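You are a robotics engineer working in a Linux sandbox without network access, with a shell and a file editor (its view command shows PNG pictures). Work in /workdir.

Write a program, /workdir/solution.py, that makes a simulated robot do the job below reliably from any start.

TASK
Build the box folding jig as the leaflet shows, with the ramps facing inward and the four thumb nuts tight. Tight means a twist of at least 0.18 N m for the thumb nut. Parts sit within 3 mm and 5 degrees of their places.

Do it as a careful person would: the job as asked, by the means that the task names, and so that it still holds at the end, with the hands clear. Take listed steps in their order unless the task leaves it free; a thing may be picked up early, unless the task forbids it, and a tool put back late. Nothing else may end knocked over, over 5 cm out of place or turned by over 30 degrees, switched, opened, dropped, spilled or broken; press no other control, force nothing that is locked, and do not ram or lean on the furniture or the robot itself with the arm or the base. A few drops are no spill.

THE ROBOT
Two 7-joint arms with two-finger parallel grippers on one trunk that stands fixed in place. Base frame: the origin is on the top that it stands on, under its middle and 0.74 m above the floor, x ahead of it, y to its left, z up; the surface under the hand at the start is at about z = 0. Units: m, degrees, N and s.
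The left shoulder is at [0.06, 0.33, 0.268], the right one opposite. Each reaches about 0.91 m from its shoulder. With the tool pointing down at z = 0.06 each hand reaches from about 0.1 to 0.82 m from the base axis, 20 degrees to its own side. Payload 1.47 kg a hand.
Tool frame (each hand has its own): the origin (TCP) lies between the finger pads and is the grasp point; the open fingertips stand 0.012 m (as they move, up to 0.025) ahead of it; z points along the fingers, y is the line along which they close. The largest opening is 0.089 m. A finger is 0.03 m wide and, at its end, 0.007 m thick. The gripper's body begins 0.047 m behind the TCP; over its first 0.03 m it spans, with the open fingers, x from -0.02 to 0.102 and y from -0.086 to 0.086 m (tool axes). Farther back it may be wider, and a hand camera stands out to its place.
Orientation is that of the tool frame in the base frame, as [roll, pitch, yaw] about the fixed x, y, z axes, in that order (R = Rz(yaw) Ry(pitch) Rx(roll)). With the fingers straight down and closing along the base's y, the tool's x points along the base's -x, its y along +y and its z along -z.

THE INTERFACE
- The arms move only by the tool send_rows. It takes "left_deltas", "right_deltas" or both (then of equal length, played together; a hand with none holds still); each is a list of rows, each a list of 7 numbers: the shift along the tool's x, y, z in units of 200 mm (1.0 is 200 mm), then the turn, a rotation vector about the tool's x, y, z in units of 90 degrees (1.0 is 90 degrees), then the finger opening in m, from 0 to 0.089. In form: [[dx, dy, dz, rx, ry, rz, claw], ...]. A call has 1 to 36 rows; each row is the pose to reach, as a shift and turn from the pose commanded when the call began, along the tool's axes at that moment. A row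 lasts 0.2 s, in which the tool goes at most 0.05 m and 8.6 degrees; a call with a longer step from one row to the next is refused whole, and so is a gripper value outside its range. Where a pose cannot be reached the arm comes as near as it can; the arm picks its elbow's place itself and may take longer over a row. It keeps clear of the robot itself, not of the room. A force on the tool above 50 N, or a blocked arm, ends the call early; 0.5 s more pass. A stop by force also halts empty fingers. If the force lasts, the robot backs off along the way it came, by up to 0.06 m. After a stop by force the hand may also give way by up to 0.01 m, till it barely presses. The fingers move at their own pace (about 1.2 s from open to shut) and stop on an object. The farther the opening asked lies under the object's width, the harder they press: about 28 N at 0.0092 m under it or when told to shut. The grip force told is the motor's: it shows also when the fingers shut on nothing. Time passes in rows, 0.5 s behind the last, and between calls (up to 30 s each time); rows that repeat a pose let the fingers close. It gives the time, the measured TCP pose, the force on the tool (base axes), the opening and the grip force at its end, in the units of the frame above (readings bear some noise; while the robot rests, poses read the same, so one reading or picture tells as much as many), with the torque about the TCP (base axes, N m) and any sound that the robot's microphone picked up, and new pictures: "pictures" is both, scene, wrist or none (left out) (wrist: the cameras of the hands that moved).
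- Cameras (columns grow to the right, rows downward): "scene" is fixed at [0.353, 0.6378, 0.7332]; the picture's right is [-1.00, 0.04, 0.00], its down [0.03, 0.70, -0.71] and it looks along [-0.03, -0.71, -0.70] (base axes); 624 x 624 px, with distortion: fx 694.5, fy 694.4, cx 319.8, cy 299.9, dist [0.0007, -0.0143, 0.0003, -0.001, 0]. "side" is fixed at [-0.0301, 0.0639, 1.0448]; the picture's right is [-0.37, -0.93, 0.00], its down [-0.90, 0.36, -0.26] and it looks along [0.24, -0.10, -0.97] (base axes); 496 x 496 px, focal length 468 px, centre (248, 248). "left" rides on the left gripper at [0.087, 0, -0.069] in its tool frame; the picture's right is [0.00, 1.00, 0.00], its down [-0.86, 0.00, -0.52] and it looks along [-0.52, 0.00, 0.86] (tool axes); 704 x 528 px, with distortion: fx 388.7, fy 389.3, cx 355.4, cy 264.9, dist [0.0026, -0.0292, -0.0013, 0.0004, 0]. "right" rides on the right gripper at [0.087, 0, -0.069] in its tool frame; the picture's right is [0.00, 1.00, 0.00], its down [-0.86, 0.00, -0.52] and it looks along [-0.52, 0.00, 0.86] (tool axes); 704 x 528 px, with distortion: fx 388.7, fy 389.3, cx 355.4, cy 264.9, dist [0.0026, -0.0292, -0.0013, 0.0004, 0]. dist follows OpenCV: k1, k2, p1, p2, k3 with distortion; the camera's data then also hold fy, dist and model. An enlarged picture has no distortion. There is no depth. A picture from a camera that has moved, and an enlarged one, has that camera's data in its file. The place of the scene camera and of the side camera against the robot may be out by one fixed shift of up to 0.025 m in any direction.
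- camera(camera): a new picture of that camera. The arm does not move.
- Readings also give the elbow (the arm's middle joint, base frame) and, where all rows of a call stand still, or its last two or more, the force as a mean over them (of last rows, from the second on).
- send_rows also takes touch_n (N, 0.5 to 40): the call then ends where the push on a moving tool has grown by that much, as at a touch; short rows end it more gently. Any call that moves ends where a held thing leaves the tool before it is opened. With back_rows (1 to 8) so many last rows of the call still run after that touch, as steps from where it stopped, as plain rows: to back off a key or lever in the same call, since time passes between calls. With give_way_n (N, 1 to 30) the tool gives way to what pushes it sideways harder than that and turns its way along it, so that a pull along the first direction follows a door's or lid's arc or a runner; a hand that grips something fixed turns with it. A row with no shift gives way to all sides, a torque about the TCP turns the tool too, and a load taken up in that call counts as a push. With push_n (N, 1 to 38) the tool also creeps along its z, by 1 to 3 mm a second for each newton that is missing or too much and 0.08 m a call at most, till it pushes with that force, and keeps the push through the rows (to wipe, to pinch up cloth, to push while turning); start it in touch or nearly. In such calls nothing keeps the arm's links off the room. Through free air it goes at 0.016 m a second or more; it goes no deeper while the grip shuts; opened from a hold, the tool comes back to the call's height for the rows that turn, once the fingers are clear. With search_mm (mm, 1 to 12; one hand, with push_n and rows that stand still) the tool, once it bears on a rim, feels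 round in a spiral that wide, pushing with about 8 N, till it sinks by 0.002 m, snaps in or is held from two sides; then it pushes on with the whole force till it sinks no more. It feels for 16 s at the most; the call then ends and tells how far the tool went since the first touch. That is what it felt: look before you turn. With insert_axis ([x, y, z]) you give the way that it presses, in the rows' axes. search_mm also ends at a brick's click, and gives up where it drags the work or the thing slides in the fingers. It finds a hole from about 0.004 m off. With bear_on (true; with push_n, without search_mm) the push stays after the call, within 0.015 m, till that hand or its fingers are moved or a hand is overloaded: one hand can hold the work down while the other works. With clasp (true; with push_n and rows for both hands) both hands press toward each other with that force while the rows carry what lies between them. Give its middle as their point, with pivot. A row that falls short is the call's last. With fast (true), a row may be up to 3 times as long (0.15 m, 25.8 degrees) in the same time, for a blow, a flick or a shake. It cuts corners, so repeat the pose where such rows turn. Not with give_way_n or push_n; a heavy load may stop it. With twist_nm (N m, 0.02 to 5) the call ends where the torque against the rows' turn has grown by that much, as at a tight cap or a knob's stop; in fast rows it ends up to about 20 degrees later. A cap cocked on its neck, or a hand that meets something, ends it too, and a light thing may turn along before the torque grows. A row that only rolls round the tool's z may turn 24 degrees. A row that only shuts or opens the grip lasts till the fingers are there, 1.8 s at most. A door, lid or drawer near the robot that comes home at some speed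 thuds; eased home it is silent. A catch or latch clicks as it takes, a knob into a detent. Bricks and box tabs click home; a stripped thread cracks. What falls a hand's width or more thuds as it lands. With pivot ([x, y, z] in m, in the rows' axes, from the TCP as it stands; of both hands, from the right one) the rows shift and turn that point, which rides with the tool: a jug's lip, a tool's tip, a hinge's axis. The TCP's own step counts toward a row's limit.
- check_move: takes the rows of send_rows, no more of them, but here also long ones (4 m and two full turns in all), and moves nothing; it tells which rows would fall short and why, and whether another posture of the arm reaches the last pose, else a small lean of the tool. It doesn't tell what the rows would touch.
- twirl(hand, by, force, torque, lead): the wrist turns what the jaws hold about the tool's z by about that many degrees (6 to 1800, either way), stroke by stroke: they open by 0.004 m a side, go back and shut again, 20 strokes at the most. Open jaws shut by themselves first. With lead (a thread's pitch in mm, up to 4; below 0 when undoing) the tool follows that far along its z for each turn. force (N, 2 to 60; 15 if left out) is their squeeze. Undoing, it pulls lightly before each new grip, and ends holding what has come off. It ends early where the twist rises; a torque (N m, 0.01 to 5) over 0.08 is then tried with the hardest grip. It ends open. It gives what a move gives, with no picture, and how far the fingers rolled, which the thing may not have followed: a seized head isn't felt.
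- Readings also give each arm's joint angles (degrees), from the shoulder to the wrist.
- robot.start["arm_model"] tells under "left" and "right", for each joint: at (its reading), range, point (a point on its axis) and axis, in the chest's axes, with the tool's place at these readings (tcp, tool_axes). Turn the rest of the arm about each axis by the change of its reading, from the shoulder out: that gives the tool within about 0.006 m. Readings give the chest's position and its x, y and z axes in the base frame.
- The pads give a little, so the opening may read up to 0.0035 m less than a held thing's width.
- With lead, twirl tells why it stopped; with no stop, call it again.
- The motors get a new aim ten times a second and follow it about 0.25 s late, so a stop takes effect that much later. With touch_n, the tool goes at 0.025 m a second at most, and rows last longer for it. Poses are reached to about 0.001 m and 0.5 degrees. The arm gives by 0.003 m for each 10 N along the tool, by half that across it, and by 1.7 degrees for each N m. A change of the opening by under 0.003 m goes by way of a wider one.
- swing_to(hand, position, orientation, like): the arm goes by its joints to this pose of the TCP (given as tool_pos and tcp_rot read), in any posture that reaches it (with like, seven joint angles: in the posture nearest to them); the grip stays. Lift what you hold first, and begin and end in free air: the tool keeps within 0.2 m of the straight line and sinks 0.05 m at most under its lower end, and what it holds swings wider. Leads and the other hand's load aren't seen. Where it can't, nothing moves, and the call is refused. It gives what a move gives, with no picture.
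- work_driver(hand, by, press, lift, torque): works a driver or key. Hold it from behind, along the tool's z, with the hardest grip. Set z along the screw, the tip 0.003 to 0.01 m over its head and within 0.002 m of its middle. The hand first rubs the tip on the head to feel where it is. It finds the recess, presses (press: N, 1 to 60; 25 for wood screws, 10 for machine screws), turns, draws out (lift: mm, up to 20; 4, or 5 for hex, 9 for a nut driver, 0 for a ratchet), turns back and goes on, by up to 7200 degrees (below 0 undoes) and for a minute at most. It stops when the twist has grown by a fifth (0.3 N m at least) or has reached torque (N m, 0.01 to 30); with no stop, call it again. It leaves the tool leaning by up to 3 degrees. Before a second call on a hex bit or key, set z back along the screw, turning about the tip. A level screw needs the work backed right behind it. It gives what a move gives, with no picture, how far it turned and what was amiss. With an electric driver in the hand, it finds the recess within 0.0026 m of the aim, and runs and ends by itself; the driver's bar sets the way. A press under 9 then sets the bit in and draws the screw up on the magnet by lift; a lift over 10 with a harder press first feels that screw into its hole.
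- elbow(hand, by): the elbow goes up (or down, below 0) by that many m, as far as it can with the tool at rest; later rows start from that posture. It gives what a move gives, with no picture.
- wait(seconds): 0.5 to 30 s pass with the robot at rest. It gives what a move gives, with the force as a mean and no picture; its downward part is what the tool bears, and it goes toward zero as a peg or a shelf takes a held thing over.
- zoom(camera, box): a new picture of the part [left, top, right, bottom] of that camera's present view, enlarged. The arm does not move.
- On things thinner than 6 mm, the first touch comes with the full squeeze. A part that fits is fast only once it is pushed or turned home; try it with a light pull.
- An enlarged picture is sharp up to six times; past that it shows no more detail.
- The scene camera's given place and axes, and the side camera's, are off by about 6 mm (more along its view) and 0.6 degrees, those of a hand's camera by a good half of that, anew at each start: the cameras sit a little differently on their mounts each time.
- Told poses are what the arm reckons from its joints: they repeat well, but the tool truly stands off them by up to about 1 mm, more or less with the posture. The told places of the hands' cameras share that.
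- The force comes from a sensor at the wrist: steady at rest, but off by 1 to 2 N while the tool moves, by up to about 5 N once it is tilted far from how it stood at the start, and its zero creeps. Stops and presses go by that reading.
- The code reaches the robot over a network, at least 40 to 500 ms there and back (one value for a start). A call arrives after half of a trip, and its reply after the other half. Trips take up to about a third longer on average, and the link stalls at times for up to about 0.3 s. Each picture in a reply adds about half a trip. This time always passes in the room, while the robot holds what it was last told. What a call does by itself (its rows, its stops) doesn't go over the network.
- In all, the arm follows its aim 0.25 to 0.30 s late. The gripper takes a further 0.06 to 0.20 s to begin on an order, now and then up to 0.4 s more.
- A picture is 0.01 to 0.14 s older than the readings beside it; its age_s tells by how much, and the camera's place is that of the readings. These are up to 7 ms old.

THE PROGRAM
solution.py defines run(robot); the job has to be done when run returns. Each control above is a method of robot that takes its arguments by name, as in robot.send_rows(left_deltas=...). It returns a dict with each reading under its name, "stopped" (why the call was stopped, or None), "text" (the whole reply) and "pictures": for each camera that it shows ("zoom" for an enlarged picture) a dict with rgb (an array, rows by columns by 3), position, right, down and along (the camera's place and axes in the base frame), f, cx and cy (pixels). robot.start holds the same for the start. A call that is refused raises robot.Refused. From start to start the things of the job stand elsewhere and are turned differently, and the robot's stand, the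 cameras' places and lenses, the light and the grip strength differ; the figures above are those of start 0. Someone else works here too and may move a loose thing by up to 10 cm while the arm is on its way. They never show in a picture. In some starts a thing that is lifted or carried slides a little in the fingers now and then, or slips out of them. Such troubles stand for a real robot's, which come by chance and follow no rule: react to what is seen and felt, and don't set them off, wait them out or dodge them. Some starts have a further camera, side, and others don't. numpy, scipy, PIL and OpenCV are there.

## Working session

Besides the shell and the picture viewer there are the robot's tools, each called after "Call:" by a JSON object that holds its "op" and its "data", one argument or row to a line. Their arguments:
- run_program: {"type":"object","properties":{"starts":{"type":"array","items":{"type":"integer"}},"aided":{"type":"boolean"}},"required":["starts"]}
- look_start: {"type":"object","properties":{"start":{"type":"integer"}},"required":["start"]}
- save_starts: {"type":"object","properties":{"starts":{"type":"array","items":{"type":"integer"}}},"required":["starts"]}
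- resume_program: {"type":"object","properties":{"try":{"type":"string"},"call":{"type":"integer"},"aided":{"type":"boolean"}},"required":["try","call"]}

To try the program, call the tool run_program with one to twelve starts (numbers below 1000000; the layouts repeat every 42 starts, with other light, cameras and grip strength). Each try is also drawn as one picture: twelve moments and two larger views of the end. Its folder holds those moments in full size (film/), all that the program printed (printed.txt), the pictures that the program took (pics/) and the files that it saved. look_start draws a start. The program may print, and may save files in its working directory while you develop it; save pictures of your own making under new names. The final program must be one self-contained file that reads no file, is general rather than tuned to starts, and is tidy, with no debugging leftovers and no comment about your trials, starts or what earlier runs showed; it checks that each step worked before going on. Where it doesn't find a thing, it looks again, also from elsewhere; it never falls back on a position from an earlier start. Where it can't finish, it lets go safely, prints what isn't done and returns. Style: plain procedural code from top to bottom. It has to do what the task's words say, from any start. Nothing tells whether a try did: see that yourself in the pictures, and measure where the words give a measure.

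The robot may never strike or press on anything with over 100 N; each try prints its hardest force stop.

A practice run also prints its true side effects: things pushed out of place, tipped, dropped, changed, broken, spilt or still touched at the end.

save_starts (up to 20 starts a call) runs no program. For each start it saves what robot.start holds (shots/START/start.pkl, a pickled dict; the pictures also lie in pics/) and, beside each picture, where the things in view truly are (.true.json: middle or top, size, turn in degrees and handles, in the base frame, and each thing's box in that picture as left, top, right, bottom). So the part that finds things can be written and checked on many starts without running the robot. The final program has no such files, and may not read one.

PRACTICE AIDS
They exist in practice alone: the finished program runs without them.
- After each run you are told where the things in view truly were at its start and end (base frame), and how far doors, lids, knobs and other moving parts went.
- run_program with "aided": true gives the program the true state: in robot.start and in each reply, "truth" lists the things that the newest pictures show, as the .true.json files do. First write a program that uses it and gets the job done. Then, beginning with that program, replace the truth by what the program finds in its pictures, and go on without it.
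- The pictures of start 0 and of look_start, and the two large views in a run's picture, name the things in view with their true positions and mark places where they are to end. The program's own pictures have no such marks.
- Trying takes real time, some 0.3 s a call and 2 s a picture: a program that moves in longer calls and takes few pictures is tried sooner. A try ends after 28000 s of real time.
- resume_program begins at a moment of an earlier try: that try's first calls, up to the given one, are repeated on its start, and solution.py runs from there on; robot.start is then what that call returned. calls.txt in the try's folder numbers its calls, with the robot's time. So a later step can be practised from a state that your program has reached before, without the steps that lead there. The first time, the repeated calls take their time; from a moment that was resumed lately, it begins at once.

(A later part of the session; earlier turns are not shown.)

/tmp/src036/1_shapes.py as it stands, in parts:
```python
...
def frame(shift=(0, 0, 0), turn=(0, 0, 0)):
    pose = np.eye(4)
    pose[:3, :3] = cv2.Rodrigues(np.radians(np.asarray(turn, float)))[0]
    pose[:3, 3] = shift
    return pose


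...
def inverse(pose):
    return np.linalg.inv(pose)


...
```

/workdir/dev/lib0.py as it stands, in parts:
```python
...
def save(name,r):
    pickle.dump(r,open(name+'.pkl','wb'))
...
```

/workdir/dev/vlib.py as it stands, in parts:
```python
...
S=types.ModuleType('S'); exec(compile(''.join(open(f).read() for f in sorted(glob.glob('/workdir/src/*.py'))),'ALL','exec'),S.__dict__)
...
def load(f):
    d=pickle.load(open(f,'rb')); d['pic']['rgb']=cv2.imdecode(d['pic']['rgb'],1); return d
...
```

Call:
{"op": "run_program", "data": {
  "starts": [193,197,182,184,214,178,185,202,173,175,188,207]
}}

```text
start 193: the program ran to its end; ended at 1349 s after 352 calls; force stops 0; side effects: none; picture: runs/036_start193/film.png
truly, at the start (base frame, m): jig base middle [0.348, -0.27, 0.036], turned -90.0 degrees; long fence middle [0.554, 0.076, 0.015], turned 104.0 degrees; short fence middle [0.399, 0.003, 0.03], turned -91.0 degrees; long fence middle [0.331, 0.004, 0.034], turned -91.0 degrees; short fence middle [0.258, 0.085, 0.03], turned -96.0 degrees; corner clamp middle [0.604, -0.548, 0.006], turned 4.0 degrees; corner clamp middle [0.418, -0.68, 0.006], turned 10.0 degrees; corner clamp middle [0.403, -0.547, 0.014], turned 164.0 degrees; corner clamp middle [0.186, -0.37, 0.006], turned -84.0 degrees; thumb nut middle [0.319, -0.463, 0.015], turned 59.0 degrees; thumb nut middle [0.473, -0.483, 0.015], turned -95.0 degrees; thumb nut middle [0.331, -0.726, 0.007], turned 120.0 degrees; thumb nut middle [0.132, -0.548, 0.007], turned 5.0 degrees; fence board middle [0.365, 0.004, 0.004], turned -91.0 degrees; red t-shirt middle [0.09, -0.993, 0.011], its own corners (two of the hem, then the upper outer ends) [[0.118, -1.103,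 0.013], [0.043, -1.102, 0.007], [0.024, -1.023, 0.009], [0.154, -1.022, 0.011]], the middle of its top edge [0.095, -1.105, 0.009], 29% lying open; jig leaflet middle [0.62, -0.259, 0.133], turned -90.0 degrees
truly, at the end (base frame, m): jig base middle [0.348, -0.27, 0.036], turned -90.0 degrees; long fence middle [0.27, -0.271, 0.054], turned 90.0 degrees; short fence middle [0.348, -0.367, 0.05], turned -180.0 degrees; long fence middle [0.426, -0.27, 0.054], turned -90.0 degrees; short fence middle [0.348, -0.172, 0.05], turned 0.0 degrees; corner clamp middle [0.282, -0.183, 0.05], turned 90.0 degrees; corner clamp middle [0.414, -0.184, 0.05], turned 0.0 degrees; corner clamp middle [0.415, -0.356, 0.05], turned -90.0 degrees; corner clamp middle [0.282, -0.356, 0.05], turned 180.0 degrees; thumb nut middle [0.267, -0.169, 0.063], turned 42.0 degrees; thumb nut middle [0.429, -0.169, 0.063], turned -65.0 degrees; thumb nut middle [0.267, -0.371, 0.063], turned -137.0 degrees; thumb nut middle [0.429, -0.371, 0.063], turned 78.0 degrees; clamp board middle [0.368, -0.525, 0.004], turned -90.0 degrees
The jig is built and its four thumb nuts are tight.

start 197: the program ran to its end; ended at 1433 s after 381 calls; force stops 0; side effects: none; picture: runs/036_start197/film.png
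truly, at the start (base frame, m): jig base middle [0.348, 0.13, 0.036], turned -90.0 degrees; long fence middle [0.548, 0.481, 0.015], turned -83.0 degrees; short fence middle [0.402, 0.385, 0.03], turned -90.0 degrees; long fence middle [0.334, 0.385, 0.034], turned -90.0 degrees; short fence middle [0.178, 0.423, 0.015], turned -83.0 degrees; corner clamp middle [0.471, -0.161, 0.014], turned -18.0 degrees; corner clamp middle [0.481, -0.273, 0.006], turned -151.0 degrees; corner clamp middle [0.408, -0.057, 0.014], turned 34.0 degrees; corner clamp middle [0.254, -0.264, 0.006], turned 165.0 degrees; thumb nut middle [0.579, -0.132, 0.007], turned 152.0 degrees; thumb nut middle [0.128, 0.154, 0.007], turned -153.0 degrees; thumb nut middle [0.175, -0.155, 0.007], turned -104.0 degrees; thumb nut middle [0.111, 0.017, 0.007], turned -14.0 degrees; fence board middle [0.368, 0.385, 0.004], turned -90.0 degrees; jig leaflet middle [0.628, 0.128, 0.133], turned -90.0 degrees; clamp board middle [0.368, -0.125, 0.004], turned -90.0 degrees
truly, at the end (base frame, m): jig base middle [0.348, 0.13, 0.036], turned -90.0 degrees; long fence middle [0.27, 0.131, 0.054], turned 90.0 degrees; short fence middle [0.348, 0.032, 0.05], turned -180.0 degrees; long fence middle [0.426, 0.13, 0.054], turned -90.0 degrees; short fence middle [0.348, 0.229, 0.05], turned 0.0 degrees; corner clamp middle [0.282, 0.216, 0.05], turned 90.0 degrees; corner clamp middle [0.414, 0.044, 0.05], turned -90.0 degrees; corner clamp middle [0.415, 0.216, 0.05], turned 0.0 degrees; corner clamp middle [0.282, 0.044, 0.05], turned -180.0 degrees; thumb nut middle [0.429, 0.231, 0.063], turned -149.0 degrees; thumb nut middle [0.429, 0.029, 0.063], turned -169.0 degrees; thumb nut middle [0.267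, 0.231, 0.063], turned -121.0 degrees; thumb nut middle [0.267, 0.029, 0.063], turned -15.0 degrees; yellow t-shirt middle [0.3, -0.593, 0.011], its own corners (two of the hem, then the upper outer ends) [[0.328, -0.703, 0.013], [0.253, -0.702, 0.007], [0.234, -0.623, 0.009], [0.364, -0.622, 0.011]], the middle of its top edge [0.305, -0.704, 0.009], 28% lying open; fence board middle [0.368, 0.385, 0.004], turned -90.0 degrees; red t-shirt middle [0.09, -0.593, 0.011], its own corners (two of the hem, then the upper outer ends) [[0.118, -0.703, 0.013], [0.043, -0.702, 0.007], [0.024, -0.623, 0.009], [0.154, -0.622, 0.011]], the middle of its top edge [0.095, -0.705, 0.009], 29% lying open
The jig is built and its four thumb nuts are tight.

start 182: the program ran to its end; ended at 1444 s after 389 calls; force stops 0; side effects: none; picture: runs/036_start182/film.png
truly, at the start (base frame, m): jig base middle [0.315, -0.064, 0.036], turned 171.0 degrees; long fence middle [0.538, 0.211, 0.031], turned 153.0 degrees; short fence middle [0.389, 0.181, 0.03], turned -88.0 degrees; long fence middle [0.271, 0.318, 0.015], turned 176.0 degrees; short fence middle [0.238, 0.164, 0.03], turned -122.0 degrees; corner clamp middle [0.408, -0.486, 0.006], turned 61.0 degrees; corner clamp middle [0.402, -0.281, 0.014], turned -90.0 degrees; corner clamp middle [0.579, -0.345, 0.006], turned 69.0 degrees; corner clamp middle [0.251, -0.244, 0.014], turned -137.0 degrees; thumb nut middle [0.331, -0.225, 0.009], turned 144.0 degrees; thumb nut middle [0.155, -0.267, 0.007], turned -76.0 degrees; thumb nut middle [0.166, -0.347, 0.007], turned 69.0 degrees; thumb nut middle [0.325, -0.463, 0.007], turned 88.0 degrees; jig leaflet middle [0.608, -0.07, 0.133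], turned -90.0 degrees; clamp board middle [0.368, -0.325, 0.004], turned -90.0 degrees; fence board middle [0.355, 0.18, 0.004], turned -88.0 degrees
truly, at the end (base frame, m): jig base middle [0.315, -0.063, 0.036], turned 171.0 degrees; long fence middle [0.328, 0.014, 0.054], turned -9.0 degrees; short fence middle [0.412, -0.079, 0.05], turned -100.0 degrees; long fence middle [0.302, -0.14, 0.054], turned 170.0 degrees; short fence middle [0.218, -0.047, 0.05], turned 80.0 degrees; corner clamp middle [0.241, 0.016, 0.05], turned 81.0 degrees; corner clamp middle [0.389, -0.143, 0.05], turned -100.0 degrees; corner clamp middle [0.411, -0.012, 0.05], turned -9.0 degrees; corner clamp middle [0.22, -0.115, 0.05], turned 171.0 degrees; thumb nut middle [0.427, 0.0, 0.063], turned 131.0 degrees; thumb nut middle [0.202, -0.127, 0.063], turned -175.0 degrees; thumb nut middle [0.228, 0.033, 0.063], turned -15.0 degrees; thumb nut middle [0.401, -0.16, 0.063], turned 169.0 degrees; clamp board middle [0.368, -0.325, 0.004], turned -90.0 degrees
The jig is built and its four thumb nuts are tight.

start 184: the program ran to its end; ended at 1279 s after 383 calls; force stops 0; side effects: none; picture: runs/036_start184/film.png
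truly, at the start (base frame, m): jig base middle [0.348, 0.13, 0.036], turned -90.0 degrees; long fence middle [0.533, 0.442, 0.032], turned -147.0 degrees; short fence middle [0.337, 0.326, 0.03], turned 179.0 degrees; long fence middle [0.137, 0.174, 0.026], turned 115.0 degrees; short fence middle [0.191, 0.49, 0.015], turned 63.0 degrees; corner clamp middle [0.267, -0.276, 0.006], turned 174.0 degrees; corner clamp middle [0.147, -0.158, 0.006], turned 165.0 degrees; corner clamp middle [0.326, -0.162, 0.014], turned -4.0 degrees; corner clamp middle [0.131, 0.006, 0.006], turned 79.0 degrees; thumb nut middle [0.443, -0.249, 0.007], turned -107.0 degrees; thumb nut middle [0.465, -0.163, 0.015], turned 159.0 degrees; thumb nut middle [0.166, -0.082, 0.007], turned 40.0 degrees; thumb nut middle [0.269, -0.093, 0.015], turned 104.0 degrees; jig leaflet middle [0.618, 0.099, 0.133], turned -88.0 degrees; clamp board middle [0.368, -0.125, 0.004], turned -90.0 degrees; fence board middle [0.366, 0.395, 0.004], turned -91.0 degrees
truly, at the end (base frame, m): jig base middle [0.347, 0.13, 0.036], turned -90.0 degrees; long fence middle [0.269, 0.131, 0.054], turned 90.0 degrees; short fence middle [0.348, 0.032, 0.05], turned 180.0 degrees; long fence middle [0.425, 0.131, 0.054], turned -90.0 degrees; short fence middle [0.348, 0.229, 0.05], turned 0.0 degrees; corner clamp middle [0.281, 0.044, 0.05], turned 180.0 degrees; corner clamp middle [0.414, 0.045, 0.05], turned -91.0 degrees; corner clamp middle [0.414, 0.216, 0.05], turned 0.0 degrees; corner clamp middle [0.281, 0.217, 0.05], turned 90.0 degrees; thumb nut middle [0.266, 0.03, 0.063], turned -123.0 degrees; thumb nut middle [0.429, 0.231, 0.063], turned 169.0 degrees; thumb nut middle [0.267, 0.232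, 0.063], turned 24.0 degrees; thumb nut middle [0.428, 0.029, 0.063], turned 104.0 degrees; yellow t-shirt middle [0.3, -0.593, 0.011], its own corners (two of the hem, then the upper outer ends) [[0.328, -0.703, 0.013], [0.253, -0.702, 0.007], [0.234, -0.623, 0.009], [0.364, -0.622, 0.011]], the middle of its top edge [0.305, -0.704, 0.009], 28% lying open; fence board middle [0.366, 0.395, 0.004], turned -91.0 degrees; red t-shirt middle [0.09, -0.593, 0.011], its own corners (two of the hem, then the upper outer ends) [[0.118, -0.703, 0.013], [0.043, -0.702, 0.007], [0.024, -0.623, 0.009], [0.154, -0.622, 0.011]], the middle of its top edge [0.095, -0.705, 0.009], 29% lying open
The jig is built and its four thumb nuts are tight.

start 214: the program ran to its end; ended at 2118 s after 795 calls; force stops 1, the hardest at 51 N; side effects: none; picture: runs/036_start214/film.png
truly, at the start (base frame, m): jig base middle [0.255, -0.17, 0.036], turned 98.0 degrees; long fence middle [0.495, 0.182, 0.033], turned -112.0 degrees; short fence middle [0.346, 0.088, 0.03], turned 86.0 degrees; long fence middle [0.216, 0.187, 0.026], turned -160.0 degrees; short fence middle [0.192, 0.038, 0.027], turned -28.0 degrees; corner clamp middle [0.422, -0.387, 0.014], turned 150.0 degrees; corner clamp middle [0.434, -0.566, 0.006], turned 89.0 degrees; corner clamp middle [0.134, -0.447, 0.006], turned 27.0 degrees; corner clamp middle [0.252, -0.416, 0.014], turned -128.0 degrees; thumb nut middle [0.348, -0.521, 0.012], turned -72.0 degrees; thumb nut middle [0.257, -0.579, 0.007], turned -86.0 degrees; thumb nut middle [0.269, -0.504, 0.015], turned 13.0 degrees; thumb nut middle [0.432, -0.164, 0.007], turned -46.0 degrees; jig leaflet middle [0.617,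 -0.181, 0.133], turned -91.0 degrees; clamp board middle [0.368, -0.425, 0.004], turned -90.0 degrees; fence board middle [0.368, 0.085, 0.004], turned -90.0 degrees
truly, at the end (base frame, m): jig base middle [0.215, 0.059, 0.04], turned 82.0 degrees; long fence middle [0.138, 0.069, 0.056], turned 82.0 degrees; short fence middle [0.201, -0.037, 0.053], turned 172.0 degrees; long fence middle [0.292, 0.049, 0.06], turned -98.0 degrees; short fence middle [0.229, 0.156, 0.056], turned -7.0 degrees; corner clamp middle [0.293, 0.135, 0.057], turned -8.0 degrees; corner clamp middle [0.27, -0.036, 0.055], turned -98.0 degrees; corner clamp middle [0.101, -0.036, 0.048], turned -30.0 degrees; corner clamp middle [0.151, 0.148, 0.054], turned 49.0 degrees; thumb nut middle [0.309, 0.148, 0.071], turned 36.0 degrees; thumb nut middle [0.148, 0.17, 0.074], turned -145.0 degrees; thumb nut middle [0.281, -0.052, 0.068], turned 43.0 degrees; thumb nut middle [0.187, 0.117, 0.04], turned -6.0 degrees; clamp board middle [0.368, -0.425, 0.004], turned -90.0 degrees
Not finished: too many attempts were needed. Not in place: 2 x nut. Tight thumb nuts: 2 of 4.

start 178: the program ran to its end; ended at 1528 s after 426 calls; force stops 0; side effects: none; picture: runs/036_start178/film.png
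truly, at the start (base frame, m): jig base middle [0.253, 0.136, 0.036], turned 178.0 degrees; long fence middle [0.492, 0.482, 0.033], turned 91.0 degrees; short fence middle [0.402, 0.385, 0.03], turned -90.0 degrees; long fence middle [0.334, 0.385, 0.034], turned -90.0 degrees; short fence middle [0.202, 0.379, 0.022], turned -88.0 degrees; corner clamp middle [0.106, -0.197, 0.006], turned -107.0 degrees; corner clamp middle [0.469, -0.266, 0.006], turned -9.0 degrees; corner clamp middle [0.457, 0.082, 0.006], turned 46.0 degrees; corner clamp middle [0.266, -0.086, 0.014], turned 102.0 degrees; thumb nut middle [0.261, -0.26, 0.007], turned -26.0 degrees; thumb nut middle [0.413, -0.025, 0.009], turned -8.0 degrees; thumb nut middle [0.353, -0.309, 0.007], turned -21.0 degrees; thumb nut middle [0.594, -0.161, 0.007], turned 166.0 degrees; jig leaflet middle [0.626, 0.11, 0.133], turned -92.0 degrees; clamp board middle [0.368, -0.125, 0.004], turned -90.0 degrees; fence board middle [0.368, 0.385, 0.004], turned -90.0 degrees
truly, at the end (base frame, m): jig base middle [0.253, 0.136, 0.036], turned 178.0 degrees; long fence middle [0.249, 0.057, 0.054], turned 178.0 degrees; short fence middle [0.351, 0.132, 0.05], turned -92.0 degrees; long fence middle [0.256, 0.213, 0.054], turned -2.0 degrees; short fence middle [0.155, 0.14, 0.05], turned 87.0 degrees; corner clamp middle [0.169, 0.206, 0.05], turned 87.0 degrees; corner clamp middle [0.342, 0.199, 0.05], turned -2.0 degrees; corner clamp middle [0.164, 0.074, 0.05], turned 178.0 degrees; corner clamp middle [0.336, 0.066, 0.05], turned -93.0 degrees; thumb nut middle [0.35, 0.051, 0.063], turned 3.0 degrees; thumb nut middle [0.155, 0.221, 0.063], turned 13.0 degrees; thumb nut middle [0.357, 0.213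, 0.063], turned -11.0 degrees; thumb nut middle [0.149, 0.059, 0.063], turned -90.0 degrees; yellow t-shirt middle [0.3, -0.593, 0.011], its own corners (two of the hem, then the upper outer ends) [[0.328, -0.703, 0.013], [0.253, -0.702, 0.007], [0.234, -0.623, 0.009], [0.364, -0.622, 0.011]], the middle of its top edge [0.305, -0.704, 0.009], 28% lying open; fence board middle [0.368, 0.385, 0.004], turned -90.0 degrees; red t-shirt middle [0.09, -0.593, 0.011], its own corners (two of the hem, then the upper outer ends) [[0.118, -0.703, 0.013], [0.043, -0.702, 0.007], [0.024, -0.623, 0.009], [0.154, -0.622, 0.011]], the middle of its top edge [0.095, -0.705, 0.009], 29% lying open
The jig is built and its four thumb nuts are tight.

start 185: the program ran to its end; ended at 1619 s after 432 calls; force stops 0; side effects: none; picture: runs/036_start185/film.png
truly, at the start (base frame, m): jig base middle [0.298, -0.22, 0.036], turned -90.0 degrees; long fence middle [0.416, 0.042, 0.034], turned -92.0 degrees; short fence middle [0.348, 0.044, 0.03], turned -92.0 degrees; long fence middle [0.28, 0.047, 0.034], turned -92.0 degrees; short fence middle [0.166, 0.045, 0.029], turned 8.0 degrees; corner clamp middle [0.458, -0.576, 0.014], turned -8.0 degrees; corner clamp middle [0.221, -0.465, 0.014], turned -13.0 degrees; corner clamp middle [0.083, -0.492, 0.006], turned -124.0 degrees; corner clamp middle [0.102, -0.606, 0.006], turned -176.0 degrees; thumb nut middle [0.247, -0.401, 0.015], turned -79.0 degrees; thumb nut middle [0.545, -0.478, 0.007], turned -83.0 degrees; thumb nut middle [0.38, -0.598, 0.007], turned 96.0 degrees; thumb nut middle [0.191, -0.379, 0.012], turned 4.0 degrees; jig leaflet middle [0.573, -0.21, 0.133], turned -92.0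 degrees; fence board middle [0.314, 0.046, 0.004], turned -92.0 degrees; red t-shirt middle [0.04, -0.943, 0.011], its own corners (two of the hem, then the upper outer ends) [[0.068, -1.053, 0.013], [-0.008, -1.052, 0.007], [-0.026, -0.973, 0.009], [0.103, -0.972, 0.011]], the middle of its top edge [0.045, -1.055, 0.009], 29% lying open
truly, at the end (base frame, m): jig base middle [0.298, -0.22, 0.036], turned -90.0 degrees; long fence middle [0.22, -0.22, 0.054], turned 90.0 degrees; short fence middle [0.297, -0.318, 0.05], turned 180.0 degrees; long fence middle [0.376, -0.221, 0.054], turned -90.0 degrees; short fence middle [0.298, -0.122, 0.05], turned 0.0 degrees; corner clamp middle [0.232, -0.306, 0.05], turned 180.0 degrees; corner clamp middle [0.232, -0.133, 0.05], turned 90.0 degrees; corner clamp middle [0.364, -0.306, 0.05], turned -90.0 degrees; corner clamp middle [0.364, -0.134, 0.05], turned 0.0 degrees; thumb nut middle [0.378, -0.321, 0.063], turned -5.0 degrees; thumb nut middle [0.217, -0.119, 0.063], turned -100.0 degrees; thumb nut middle [0.379, -0.119, 0.063], turned 172.0 degrees; thumb nut middle [0.216, -0.321, 0.063], turned 7.0 degrees; clamp board middle [0.317, -0.476, 0.004], turned -90.0 degrees
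The jig is built and its four thumb nuts are tight.

start 202: the program ran to its end; ended at 1682 s after 480 calls; force stops 0; side effects: none; picture: runs/036_start202/film.png
truly, at the start (base frame, m): jig base middle [0.283, -0.275, 0.036], turned -167.0 degrees; long fence middle [0.559, 0.034, 0.026], turned -130.0 degrees; short fence middle [0.382, 0.017, 0.03], turned 117.0 degrees; long fence middle [0.27, 0.079, 0.034], turned -107.0 degrees; short fence middle [0.159, 0.013, 0.027], turned 114.0 degrees; corner clamp middle [0.31, -0.588, 0.014], turned -39.0 degrees; corner clamp middle [0.312, -0.469, 0.014], turned -171.0 degrees; corner clamp middle [0.117, -0.626, 0.006], turned -25.0 degrees; corner clamp middle [0.199, -0.463, 0.014], turned 65.0 degrees; thumb nut middle [0.082, -0.501, 0.007], turned 108.0 degrees; thumb nut middle [0.584, -0.577, 0.007], turned -67.0 degrees; thumb nut middle [0.399, -0.675, 0.007], turned -36.0 degrees; thumb nut middle [0.477, -0.672, 0.007], turned -83.0 degrees; fence board middle [0.318, -0.015, 0.004], turned -90.0 degrees; jig leaflet middle [0.573, -0.296, 0.133], turned -90.0 degrees; red t-shirt middle [0.04, -0.993, 0.011], its own corners (two of the hem, then the upper outer ends) [[0.068, -1.103, 0.013], [-0.007, -1.102, 0.007], [-0.026, -1.023, 0.009], [0.104, -1.022, 0.011]], the middle of its top edge [0.045, -1.105, 0.009], 29% lying open
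truly, at the end (base frame, m): jig base middle [0.283, -0.275, 0.036], turned -167.0 degrees; long fence middle [0.301, -0.351, 0.054], turned -167.0 degrees; short fence middle [0.379, -0.253, 0.05], turned -77.0 degrees; long fence middle [0.266, -0.199, 0.054], turned 13.0 degrees; short fence middle [0.187, -0.297, 0.05], turned 103.0 degrees; corner clamp middle [0.185, -0.229, 0.05], turned 103.0 degrees; corner clamp middle [0.383, -0.32, 0.05], turned -77.0 degrees; corner clamp middle [0.353, -0.191, 0.05], turned 13.0 degrees; corner clamp middle [0.214, -0.358, 0.05], turned -167.0 degrees; thumb nut middle [0.203, -0.376, 0.063], turned -106.0 degrees; thumb nut middle [0.363, -0.173, 0.063], turned 20.0 degrees; thumb nut middle [0.166, -0.219, 0.063], turned 170.0 degrees; thumb nut middle [0.4, -0.331, 0.063], turned -101.0 degrees; clamp board middle [0.318, -0.525, 0.004], turned -90.0 degrees
The jig is built and its four thumb nuts are tight.

start 173: the program ran to its end; ended at 1433 s after 360 calls; force stops 0; side effects: none; picture: runs/036_start173/film.png
truly, at the start (base frame, m): jig base middle [0.348, 0.03, 0.036], turned -90.0 degrees; long fence middle [0.524, 0.341, 0.032], turned -132.0 degrees; short fence middle [0.402, 0.285, 0.03], turned -90.0 degrees; long fence middle [0.334, 0.285, 0.034], turned -90.0 degrees; short fence middle [0.257, 0.306, 0.03], turned -100.0 degrees; corner clamp middle [0.428, -0.27, 0.014], turned -124.0 degrees; corner clamp middle [0.113, -0.07, 0.006], turned -53.0 degrees; corner clamp middle [0.639, -0.327, 0.006], turned 160.0 degrees; corner clamp middle [0.347, -0.148, 0.014], turned 101.0 degrees; thumb nut middle [0.588, -0.242, 0.007], turned 33.0 degrees; thumb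 nut middle [0.281, -0.245, 0.015], turned -98.0 degrees; thumb nut middle [0.159, -0.236, 0.007], turned -70.0 degrees; thumb nut middle [0.279, -0.35, 0.007], turned 10.0 degrees; jig leaflet middle [0.616, 0.024, 0.133], turned -88.0 degrees; clamp board middle [0.368, -0.225, 0.004], turned -90.0 degrees; fence board middle [0.368, 0.285, 0.004], turned -90.0 degrees
truly, at the end (base frame, m): jig base middle [0.347, 0.031, 0.036], turned -90.0 degrees; long fence middle [0.27, 0.03, 0.054], turned 90.0 degrees; short fence middle [0.348, 0.129, 0.05], turned 0.0 degrees; long fence middle [0.426, 0.03, 0.054], turned -90.0 degrees; short fence middle [0.348, -0.067, 0.05], turned -180.0 degrees; corner clamp middle [0.415, 0.117, 0.05], turned 0.0 degrees; corner clamp middle [0.414, -0.056, 0.05], turned -91.0 degrees; corner clamp middle [0.282, -0.054, 0.05], turned 180.0 degrees; corner clamp middle [0.282, 0.118, 0.05], turned 90.0 degrees; thumb nut middle [0.429, 0.131, 0.063], turned 93.0 degrees; thumb nut middle [0.428, -0.071, 0.063], turned -101.0 degrees; thumb nut middle [0.266, -0.07, 0.063], turned -147.0 degrees; thumb nut middle [0.267, 0.132, 0.063], turned 98.0 degrees; yellow t-shirt middle [0.3, -0.693, 0.011], its own corners (two of the hem, then the upper outer ends) [[0.328, -0.803, 0.013], [0.253, -0.802, 0.007], [0.234, -0.723, 0.009], [0.364, -0.722, 0.011]], the middle of its top edge [0.305, -0.804, 0.009], 28% lying open; fence board middle [0.368, 0.285, 0.004], turned -90.0 degrees; red t-shirt middle [0.09, -0.693, 0.011], its own corners (two of the hem, then the upper outer ends) [[0.118, -0.803, 0.013], [0.043, -0.802, 0.007], [0.024, -0.723, 0.009], [0.154, -0.722, 0.011]], the middle of its top edge [0.095, -0.805, 0.009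], 29% lying open
The jig is built and its four thumb nuts are tight.

start 175: the program ran to its end; ended at 1241 s after 358 calls; force stops 0; side effects: none; picture: runs/036_start175/film.png
truly, at the start (base frame, m): jig base middle [0.348, 0.13, 0.036], turned -90.0 degrees; long fence middle [0.47, 0.385, 0.034], turned -90.0 degrees; short fence middle [0.359, 0.336, 0.03], turned 63.0 degrees; long fence middle [0.24, 0.434, 0.034], turned 174.0 degrees; short fence middle [0.138, 0.138, 0.022], turned -9.0 degrees; corner clamp middle [0.507, -0.139, 0.014], turned -21.0 degrees; corner clamp middle [0.391, -0.096, 0.014], turned 167.0 degrees; corner clamp middle [0.162, -0.204, 0.006], turned -25.0 degrees; corner clamp middle [0.155, -0.108, 0.006], turned -46.0 degrees; thumb nut middle [0.401, -0.31, 0.007], turned -9.0 degrees; thumb nut middle [0.509, -0.242, 0.007], turned 21.0 degrees; thumb nut middle [0.266, -0.128, 0.015], turned -171.0 degrees; thumb nut middle [0.419, -0.251, 0.007], turned -28.0 degrees; clamp board middle [0.368, -0.125, 0.004], turned -90.0 degrees; jig leaflet middle [0.635, 0.123, 0.133], turned -90.0 degrees; fence board middle [0.368, 0.385, 0.004], turned -90.0 degrees
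truly, at the end (base frame, m): jig base middle [0.348, 0.13, 0.036], turned -90.0 degrees; long fence middle [0.426, 0.13, 0.054], turned -90.0 degrees; short fence middle [0.348, 0.228, 0.05], turned 0.0 degrees; long fence middle [0.27, 0.13, 0.054], turned 90.0 degrees; short fence middle [0.348, 0.032, 0.05], turned -180.0 degrees; corner clamp middle [0.282, 0.217, 0.05], turned 90.0 degrees; corner clamp middle [0.414, 0.043, 0.05], turned -90.0 degrees; corner clamp middle [0.282, 0.044, 0.05], turned 180.0 degrees; corner clamp middle [0.414, 0.216, 0.05], turned 0.0 degrees; thumb nut middle [0.266, 0.029, 0.063], turned -28.0 degrees; thumb nut middle [0.429, 0.231, 0.063], turned 108.0 degrees; thumb nut middle [0.428, 0.029, 0.063], turned -172.0 degrees; thumb nut middle [0.267, 0.231, 0.063], turned 33.0 degrees; yellow t-shirt middle [0.3, -0.593, 0.011], its own corners (two of the hem, then the upper outer ends) [[0.328, -0.703, 0.013], [0.253, -0.702, 0.007], [0.234, -0.623, 0.009], [0.364, -0.622, 0.011]], the middle of its top edge [0.305, -0.704, 0.009], 28% lying open; fence board middle [0.368, 0.385, 0.004], turned -90.0 degrees; red t-shirt middle [0.09, -0.593, 0.011], its own corners (two of the hem, then the upper outer ends) [[0.118, -0.703, 0.013], [0.043, -0.702, 0.007], [0.024, -0.623, 0.009], [0.154, -0.622, 0.011]], the middle of its top edge [0.095, -0.705, 0.009], 29% lying open
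Not finished: the last look showed a part out of place. Not in place: 1 x short fence. Tight thumb nuts: 4 of 4.

start 188: the program ran to its end; ended at 1420 s after 409 calls; force stops 0; side effects: none; picture: runs/036_start188/film.png
truly, at the start (base frame, m): jig base middle [0.348, 0.03, 0.036], turned -90.0 degrees; long fence middle [0.461, 0.276, 0.034], turned -95.0 degrees; short fence middle [0.354, 0.332, 0.03], turned -165.0 degrees; long fence middle [0.25, 0.231, 0.034], turned 21.0 degrees; short fence middle [0.228, 0.352, 0.03], turned 85.0 degrees; corner clamp middle [0.283, -0.396, 0.006], turned -3.0 degrees; corner clamp middle [0.178, -0.167, 0.011], turned -145.0 degrees; corner clamp middle [0.307, -0.26, 0.014], turned -89.0 degrees; corner clamp middle [0.568, -0.317, 0.006], turned -179.0 degrees; thumb nut middle [0.391, -0.353, 0.007], turned 92.0 degrees; thumb nut middle [0.448, -0.2, 0.015], turned -176.0 degrees; thumb nut middle [0.384, -0.203, 0.015], turned -79.0 degrees; thumb nut middle [0.151, -0.051, 0.007], turned 27.0 degrees; jig leaflet middle [0.633, -0.023, 0.133], turned -90.0 degrees; fence board middle [0.36, 0.286, 0.004], turned -95.0 degrees; clamp board middle [0.34, -0.215, 0.004], turned -89.0 degrees
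truly, at the end (base frame, m): jig base middle [0.348, 0.03, 0.036], turned -90.0 degrees; long fence middle [0.426, 0.029, 0.054], turned -90.0 degrees; short fence middle [0.348, -0.069, 0.05], turned 180.0 degrees; long fence middle [0.27, 0.03, 0.054], turned 90.0 degrees; short fence middle [0.348, 0.128, 0.05], turned 0.0 degrees; corner clamp middle [0.413, -0.057, 0.05], turned -90.0 degrees; corner clamp middle [0.414, 0.116, 0.05], turned 0.0 degrees; corner clamp middle [0.283, 0.116, 0.05], turned 90.0 degrees; corner clamp middle [0.282, -0.055, 0.05], turned 179.0 degrees; thumb nut middle [0.429, -0.071, 0.063], turned 107.0 degrees; thumb nut middle [0.429, 0.131, 0.063], turned -135.0 degrees; thumb nut middle [0.267, 0.131, 0.063], turned -48.0 degrees; thumb nut middle [0.267, -0.071, 0.063], turned 9.0 degrees; yellow t-shirt middle [0.3, -0.693, 0.011], its own corners (two of the hem, then the upper outer ends) [[0.328, -0.803, 0.013], [0.253, -0.802, 0.007], [0.234, -0.723, 0.009], [0.364, -0.722, 0.011]], the middle of its top edge [0.305, -0.804, 0.009], 28% lying open; fence board middle [0.361, 0.287, 0.004], turned -96.0 degrees; red t-shirt middle [0.09, -0.693, 0.011], its own corners (two of the hem, then the upper outer ends) [[0.118, -0.803, 0.013], [0.043, -0.802, 0.007], [0.024, -0.723, 0.009], [0.154, -0.722, 0.011]], the middle of its top edge [0.095, -0.805, 0.009], 29% lying open
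The jig is built and its four thumb nuts are tight.

start 207: the program ran to its end; ended at 1420 s after 375 calls; force stops 0; side effects: none; picture: runs/036_start207/film.png
truly, at the start (base frame, m): jig base middle [0.348, -0.17, 0.036], turned -90.0 degrees; long fence middle [0.501, 0.207, 0.015], turned -2.0 degrees; short fence middle [0.521, 0.099, 0.029], turned -146.0 degrees; long fence middle [0.39, 0.155, 0.034], turned 92.0 degrees; short fence middle [0.224, 0.122, 0.03], turned -167.0 degrees; corner clamp middle [0.262, -0.356, 0.014], turned -53.0 degrees; corner clamp middle [0.611, -0.472, 0.006], turned 116.0 degrees; corner clamp middle [0.402, -0.386, 0.014], turned -101.0 degrees; corner clamp middle [0.36, -0.565, 0.006], turned -6.0 degrees; thumb nut middle [0.397, -0.456, 0.015], turned -150.0 degrees; thumb nut middle [0.153, -0.328, 0.007], turned -99.0 degrees; thumb nut middle [0.195, -0.184, 0.007], turned -10.0 degrees; thumb nut middle [0.233, -0.5, 0.015], turned 69.0 degrees; fence board middle [0.368, 0.085, 0.004], turned -90.0 degrees; jig leaflet middle [0.619, -0.194, 0.133], turned -88.0 degrees; clamp board middle [0.368, -0.425, 0.004], turned -90.0 degrees
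truly, at the end (base frame, m): jig base middle [0.347, -0.169, 0.036], turned -90.0 degrees; long fence middle [0.425, -0.17, 0.054], turned -90.0 degrees; short fence middle [0.348, -0.268, 0.05], turned -180.0 degrees; long fence middle [0.27, -0.169, 0.054], turned 90.0 degrees; short fence middle [0.348, -0.071, 0.05], turned 0.0 degrees; corner clamp middle [0.282, -0.255, 0.05], turned 180.0 degrees; corner clamp middle [0.282, -0.083, 0.05], turned 89.0 degrees; corner clamp middle [0.414, -0.255, 0.05], turned -90.0 degrees; corner clamp middle [0.415, -0.083, 0.05], turned 0.0 degrees; thumb nut middle [0.429, -0.069, 0.063], turned -121.0 degrees; thumb nut middle [0.266, -0.27, 0.063], turned -104.0 degrees; thumb nut middle [0.267, -0.068, 0.063], turned 5.0 degrees; thumb nut middle [0.428, -0.271, 0.063], turned 111.0 degrees; clamp board middle [0.368, -0.425, 0.004], turned -90.0 degrees
The jig is built and its four thumb nuts are tight.
```

View /workdir/runs/036_start214/film.png

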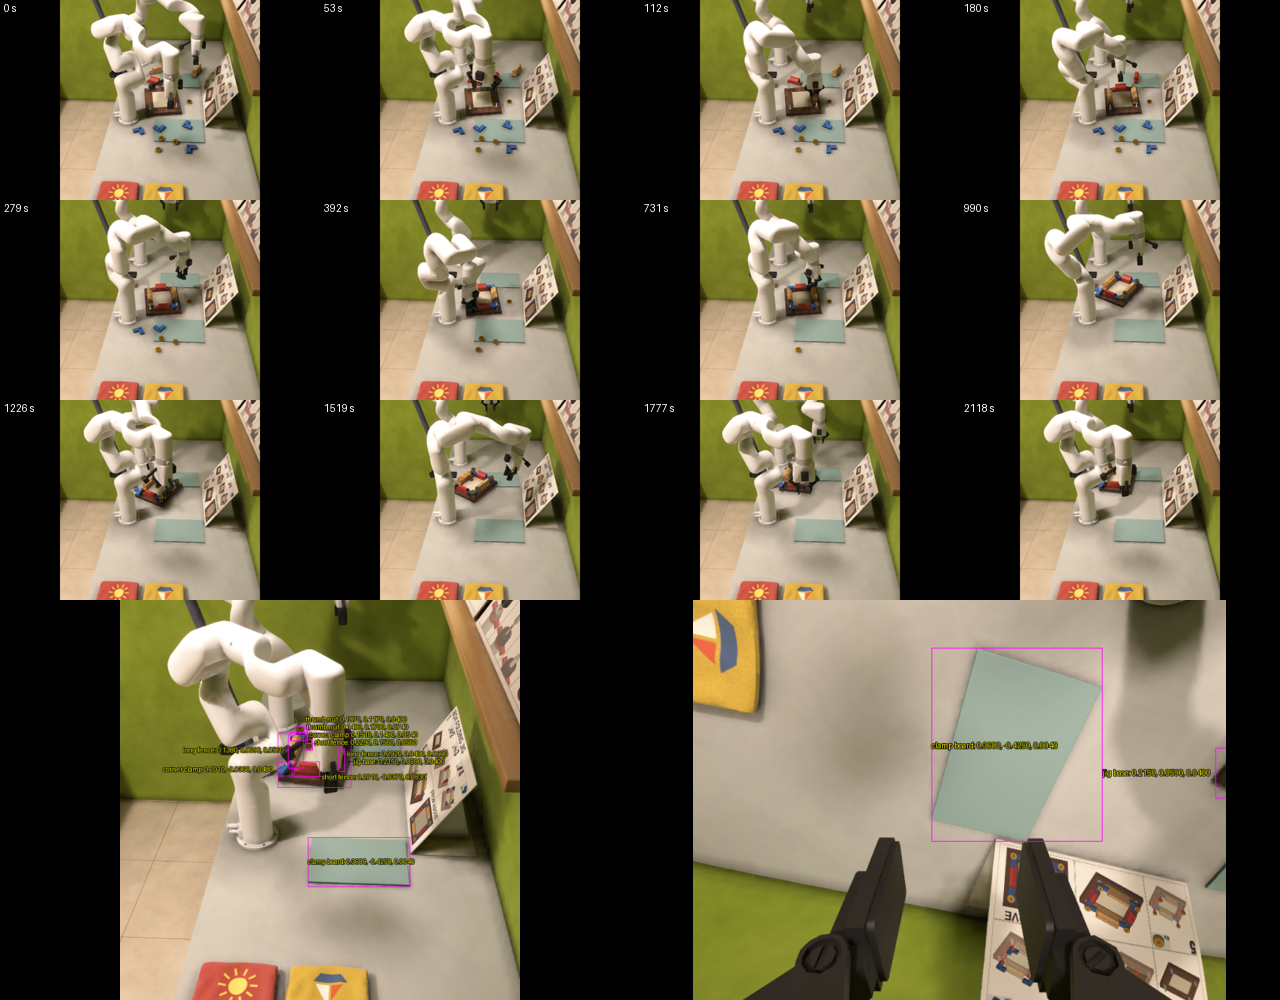

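```bash
cd /workdir && ls runs/036_start214 && ls runs/036_start214/pics | wc -l && ls runs/036_start214/pics | sed -n 1,8p && sed -n 1,5p runs/036_start214/calls.txt | cut -c1-250 && grep -n -i -E "twirl|force|stop|refus" runs/036_start214/calls.txt | cut -c1-170 | head -70
```

```text
calls.txt
film
film.png
pics
printed.txt
solution.py
506
000_left.json
000_left.png
000_right.json
000_right.png
000_scene.json
000_scene.png
000_side.json
000_side.png
1 1.2 s send_rows
2 2.5 s send_rows
3 4.3 s swing_to
4 4.4 s camera
5 6.6 s swing_to
257:257 509.0 s twirl
259:259 560.6 s twirl
261:261 613.2 s twirl
263:263 637.9 s twirl
288:288 730.8 s twirl
290:290 783.5 s twirl
292:292 836.6 s twirl
294:294 850.9 s twirl
```

```bash
cd /workdir && sed -n 240,345p runs/036_start214/calls.txt | awk '{printf "%s %s %s; ", $1,$2,substr($4,1,5)}'; echo; ls runs/036_start214/pics/*.png | xargs -n1 basename | sed -n 70,125p | tr '\n' ' '; cat mont.py
```

```text
240 444.0 send_; 241 445.6 send_; 242 447.2 send_; 243 447.3 camer; 244 450.0 swing; 245 450.1 camer; 246 452.4 send_; 247 452.5 camer; 248 455.4 send_; 249 455.5 camer; 250 457.4 send_; 251 459.1 send_; 252 459.2 camer; 253 461.7 send_; 254 462.7 send_; 255 462.8 camer; 256 466.6 send_; 257 509.0 twirl; 258 510.0 send_; 259 560.6 twirl; 260 561.6 send_; 261 613.2 twirl; 262 614.2 send_; 263 637.9 twirl; 264 639.6 send_; 265 639.6 camer; 266 644.3 send_; 267 646.4 swing; 268 646.5 camer; 269 651.0 send_; 270 654.6 send_; 271 656.2 send_; 272 657.8 send_; 273 657.9 camer; 274 660.5 swing; 275 662.3 swing; 276 662.4 camer; 277 664.7 send_; 278 664.8 camer; 279 667.9 send_; 280 667.9 camer; 281 669.8 send_; 282 671.4 send_; 283 671.5 camer; 284 674.0 send_; 285 675.5 send_; 286 675.5 camer; 287 679.6 send_; 288 730.8 twirl; 289 732.3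 send_; 290 783.5 twirl; 291 785.1 send_; 292 836.6 twirl; 293 838.5 send_; 294 850.9 twirl; 295 852.6 send_; 296 852.6 camer; 297 861.0 send_; 298 863.4 swing; 299 865.1 swing; 300 865.1 camer; 301 875.4 send_; 302 879.0 send_; 303 880.6 send_; 304 882.2 send_; 305 882.3 camer; 306 885.4 swing; 307 887.3 swing; 308 887.4 camer; 309 889.8 send_; 310 889.9 camer; 311 892.1 send_; 312 909.8 send_; 313 909.9 camer; 314 912.0 send_; 315 912.1 camer; 316 914.7 swing; 317 916.3 swing; 318 918.2 swing; 319 919.2 send_; 320 920.8 send_; 321 922.1 swing; 322 923.9 send_; 323 924.0 camer; 324 926.3 swing; 325 926.4 camer; 326 939.6 send_; 327 941.6 swing; 328 941.7 camer; 329 949.8 send_; 330 953.5 send_; 331 955.1 send_; 332 956.7 send_; 333 956.8 camer; 334 959.1 swing; 335 960.2 swing; 336 960.2 camer; 337 962.7 swing; 338 962.8 camer; 339 965.0 swing; 340 965.1 camer; 341 965.8 camer; 342 968.4 swing; 343 968.5 camer; 344 971.1 swing; 345 971.1 camer; 
252_right.png 254_right.png 257_right.png 260_right.png 266_left.png 272_right.png 275_right.png 281_right.png 283_right.png 285_right.png 287_right.png 290_right.png 293_right.png 307_right.png 311_right.png 316_right.png 319_right.png 321_right.png 323_right.png 326_right.png 329_right.png 342_right.png 346_right.png 352_right.png 355_right.png 357_right.png 360_right.png 362_right.png 370_right.png 372_right.png 376_right.png 381_right.png 384_right.png 386_right.png 388_right.png 389_right.png 391_right.png 393_right.png 395_right.png 396_right.png 398_right.png 400_right.png 402_right.png 403_right.png 405_right.png 407_right.png 410_right.png 411_right.png 413_right.png 415_right.png 417_right.png 418_right.png 420_right.png 422_right.png 424_right.png 425_right.png import sys
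from PIL import Image
# mont.py out cols width files...
out,cols,w=sys.argv[1],int(sys.argv[2]),int(sys.argv[3]); fs=sys.argv[4:]
ims=[]
for f in fs:
    rot=f.endswith('@'); im=Image.open(f.rstrip('@')).convert('RGB')
    if rot: im=im.rotate(180)
    im.thumbnail((w,w*3//4)) if im.width>=w or im.height>=w*3//4 else None
    ims.append(im)
h=max(i.height for i in ims); rows=(len(ims)+cols-1)//cols
W=Image.new('RGB',(cols*w,rows*h))
for i,im in enumerate(ims): W.paste(im,(i%cols*w,i//cols*h))
W.save(out)
```

```bash
cd /workdir && cat > dev/pics.py <<'EOF'
import sys,glob,os
from PIL import Image,ImageDraw
# pics.py run first last cols width
run,a,b,cols,w=sys.argv[1],*map(int,sys.argv[2:6])
calls=[l.split() for l in open(run+'/calls.txt')]; cams=[int(c[0]) for c in calls if c[3]=='camera']
fs=sorted([f for f in glob.glob(run+'/pics/*.png') if not os.path.basename(f).startswith('000')],key=lambda f:int(os.path.basename(f).split('_')[0]))
assert len(fs)==len(cams),(len(fs),len(cams))
sel=[(c,f) for c,f in zip(cams,fs) if a<=c<=b]; h=w*3//4
W=Image.new('RGB',(cols*w,(len(sel)+cols-1)//cols*h))
for i,(c,f) in enumerate(sel):
    im=Image.open(f).convert('RGB').resize((w,h),Image.LANCZOS); ImageDraw.Draw(im).text((3,3),'%d %s'%(c,os.path.basename(f)),fill=(255,0,255),font_size=16); W.paste(im,(i%cols*w,i//cols*h))
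W.save('/tmp/m.png')
EOF
python3 dev/pics.py runs/036_start214 296 345 4 400
```

```text
(no output)
```

View /tmp/m.png

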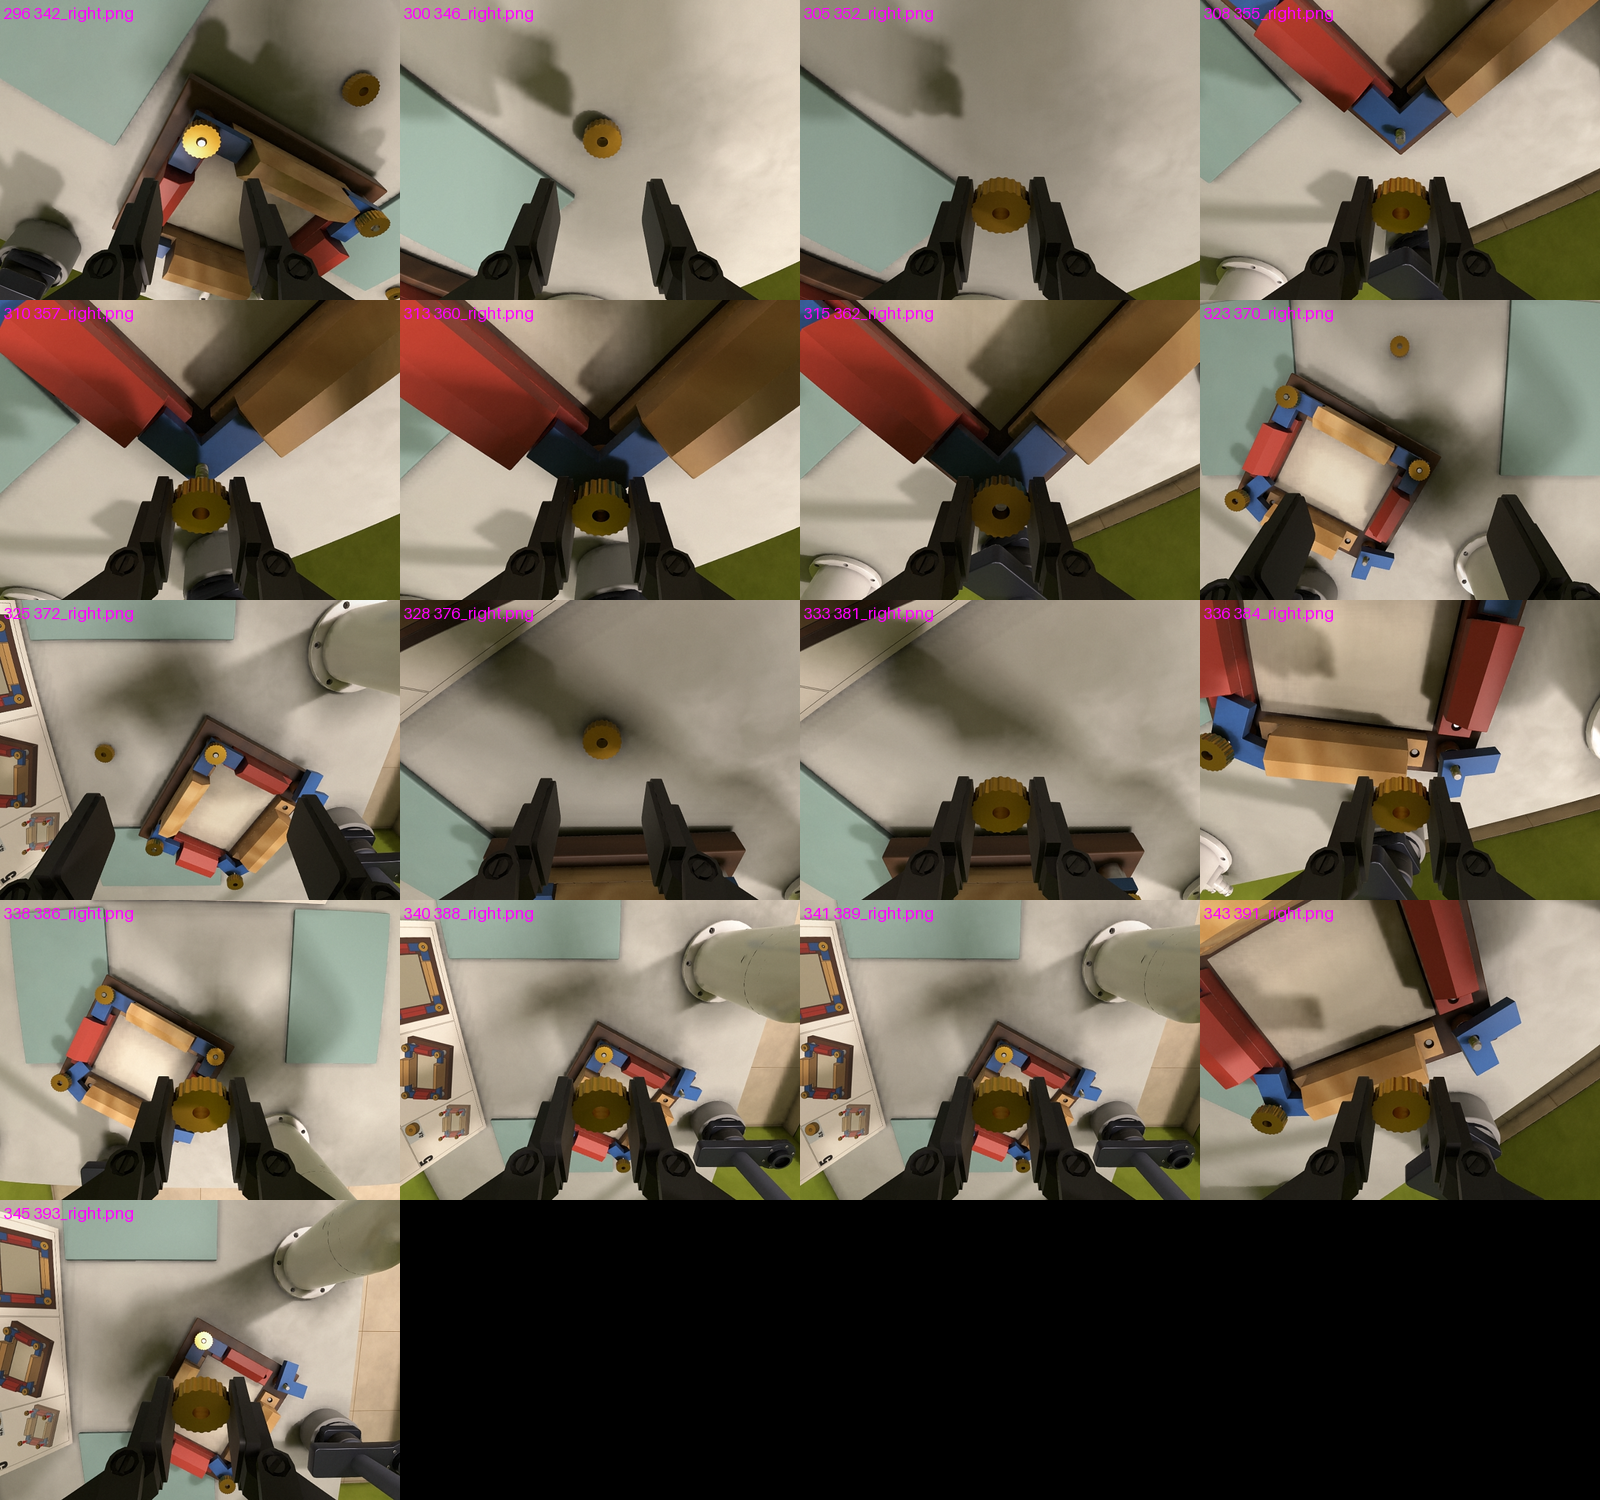

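```bash
cd /workdir && cat > /tmp/t2.py <<'EOF'
import json,sys,numpy as np,glob
sys.path.insert(0,'dev')
from vlib import S
from scipy.spatial.transform import Rotation as R
np.set_printoptions(precision=1,suppress=True)
for n in sys.argv[2:]:
    j=json.load(open(glob.glob(sys.argv[1]+'/pics/%s_*[tf].json'%n)[0]))
    C=S.frame(np.array(j['position'])*1000); C[:3,:3]=np.c_[j['right'],j['down'],j['along']]
    M=S.frame((87,0,-69)); M[:3,:3]=R.from_matrix(np.c_[(0,1,0),(-.857,0,-.515),(-.515,0,.857)]).as_matrix()
    T=C@S.inverse(M); print(n,T[:3,3],R.from_matrix(T[:3,:3]).as_euler('xyz',degrees=True))
EOF
python3 /tmp/t2.py runs/036_start214 321 323 326 355 357 360 362 370; python3 mont.py /tmp/m.png 2 704 runs/036_start214/pics/{323,357,360,362}_right.png
```

```text
321 [317.7 -60.5 110.2] [179.7 -15.2  53.4]
323 [317.2 -60.8  93.4] [-179.8  -15.    53.3]
326 [317.1 -60.8 163.3] [-179.9  -15.    53.3]
355 [157.9 -82.3 159.6] [180.   -0.2 -36.7]
357 [158.6 -80.9 107.7] [-179.8   -0.6  -36.8]
360 [151.4 -85.3  88.9] [-179.8   -0.2  -36.6]
362 [149.7 -86.2 157.6] [179.9   0.2 -36.5]
370 [ 268.2 -168.5  278.7] [-179.9  -23.    -0.2]
```

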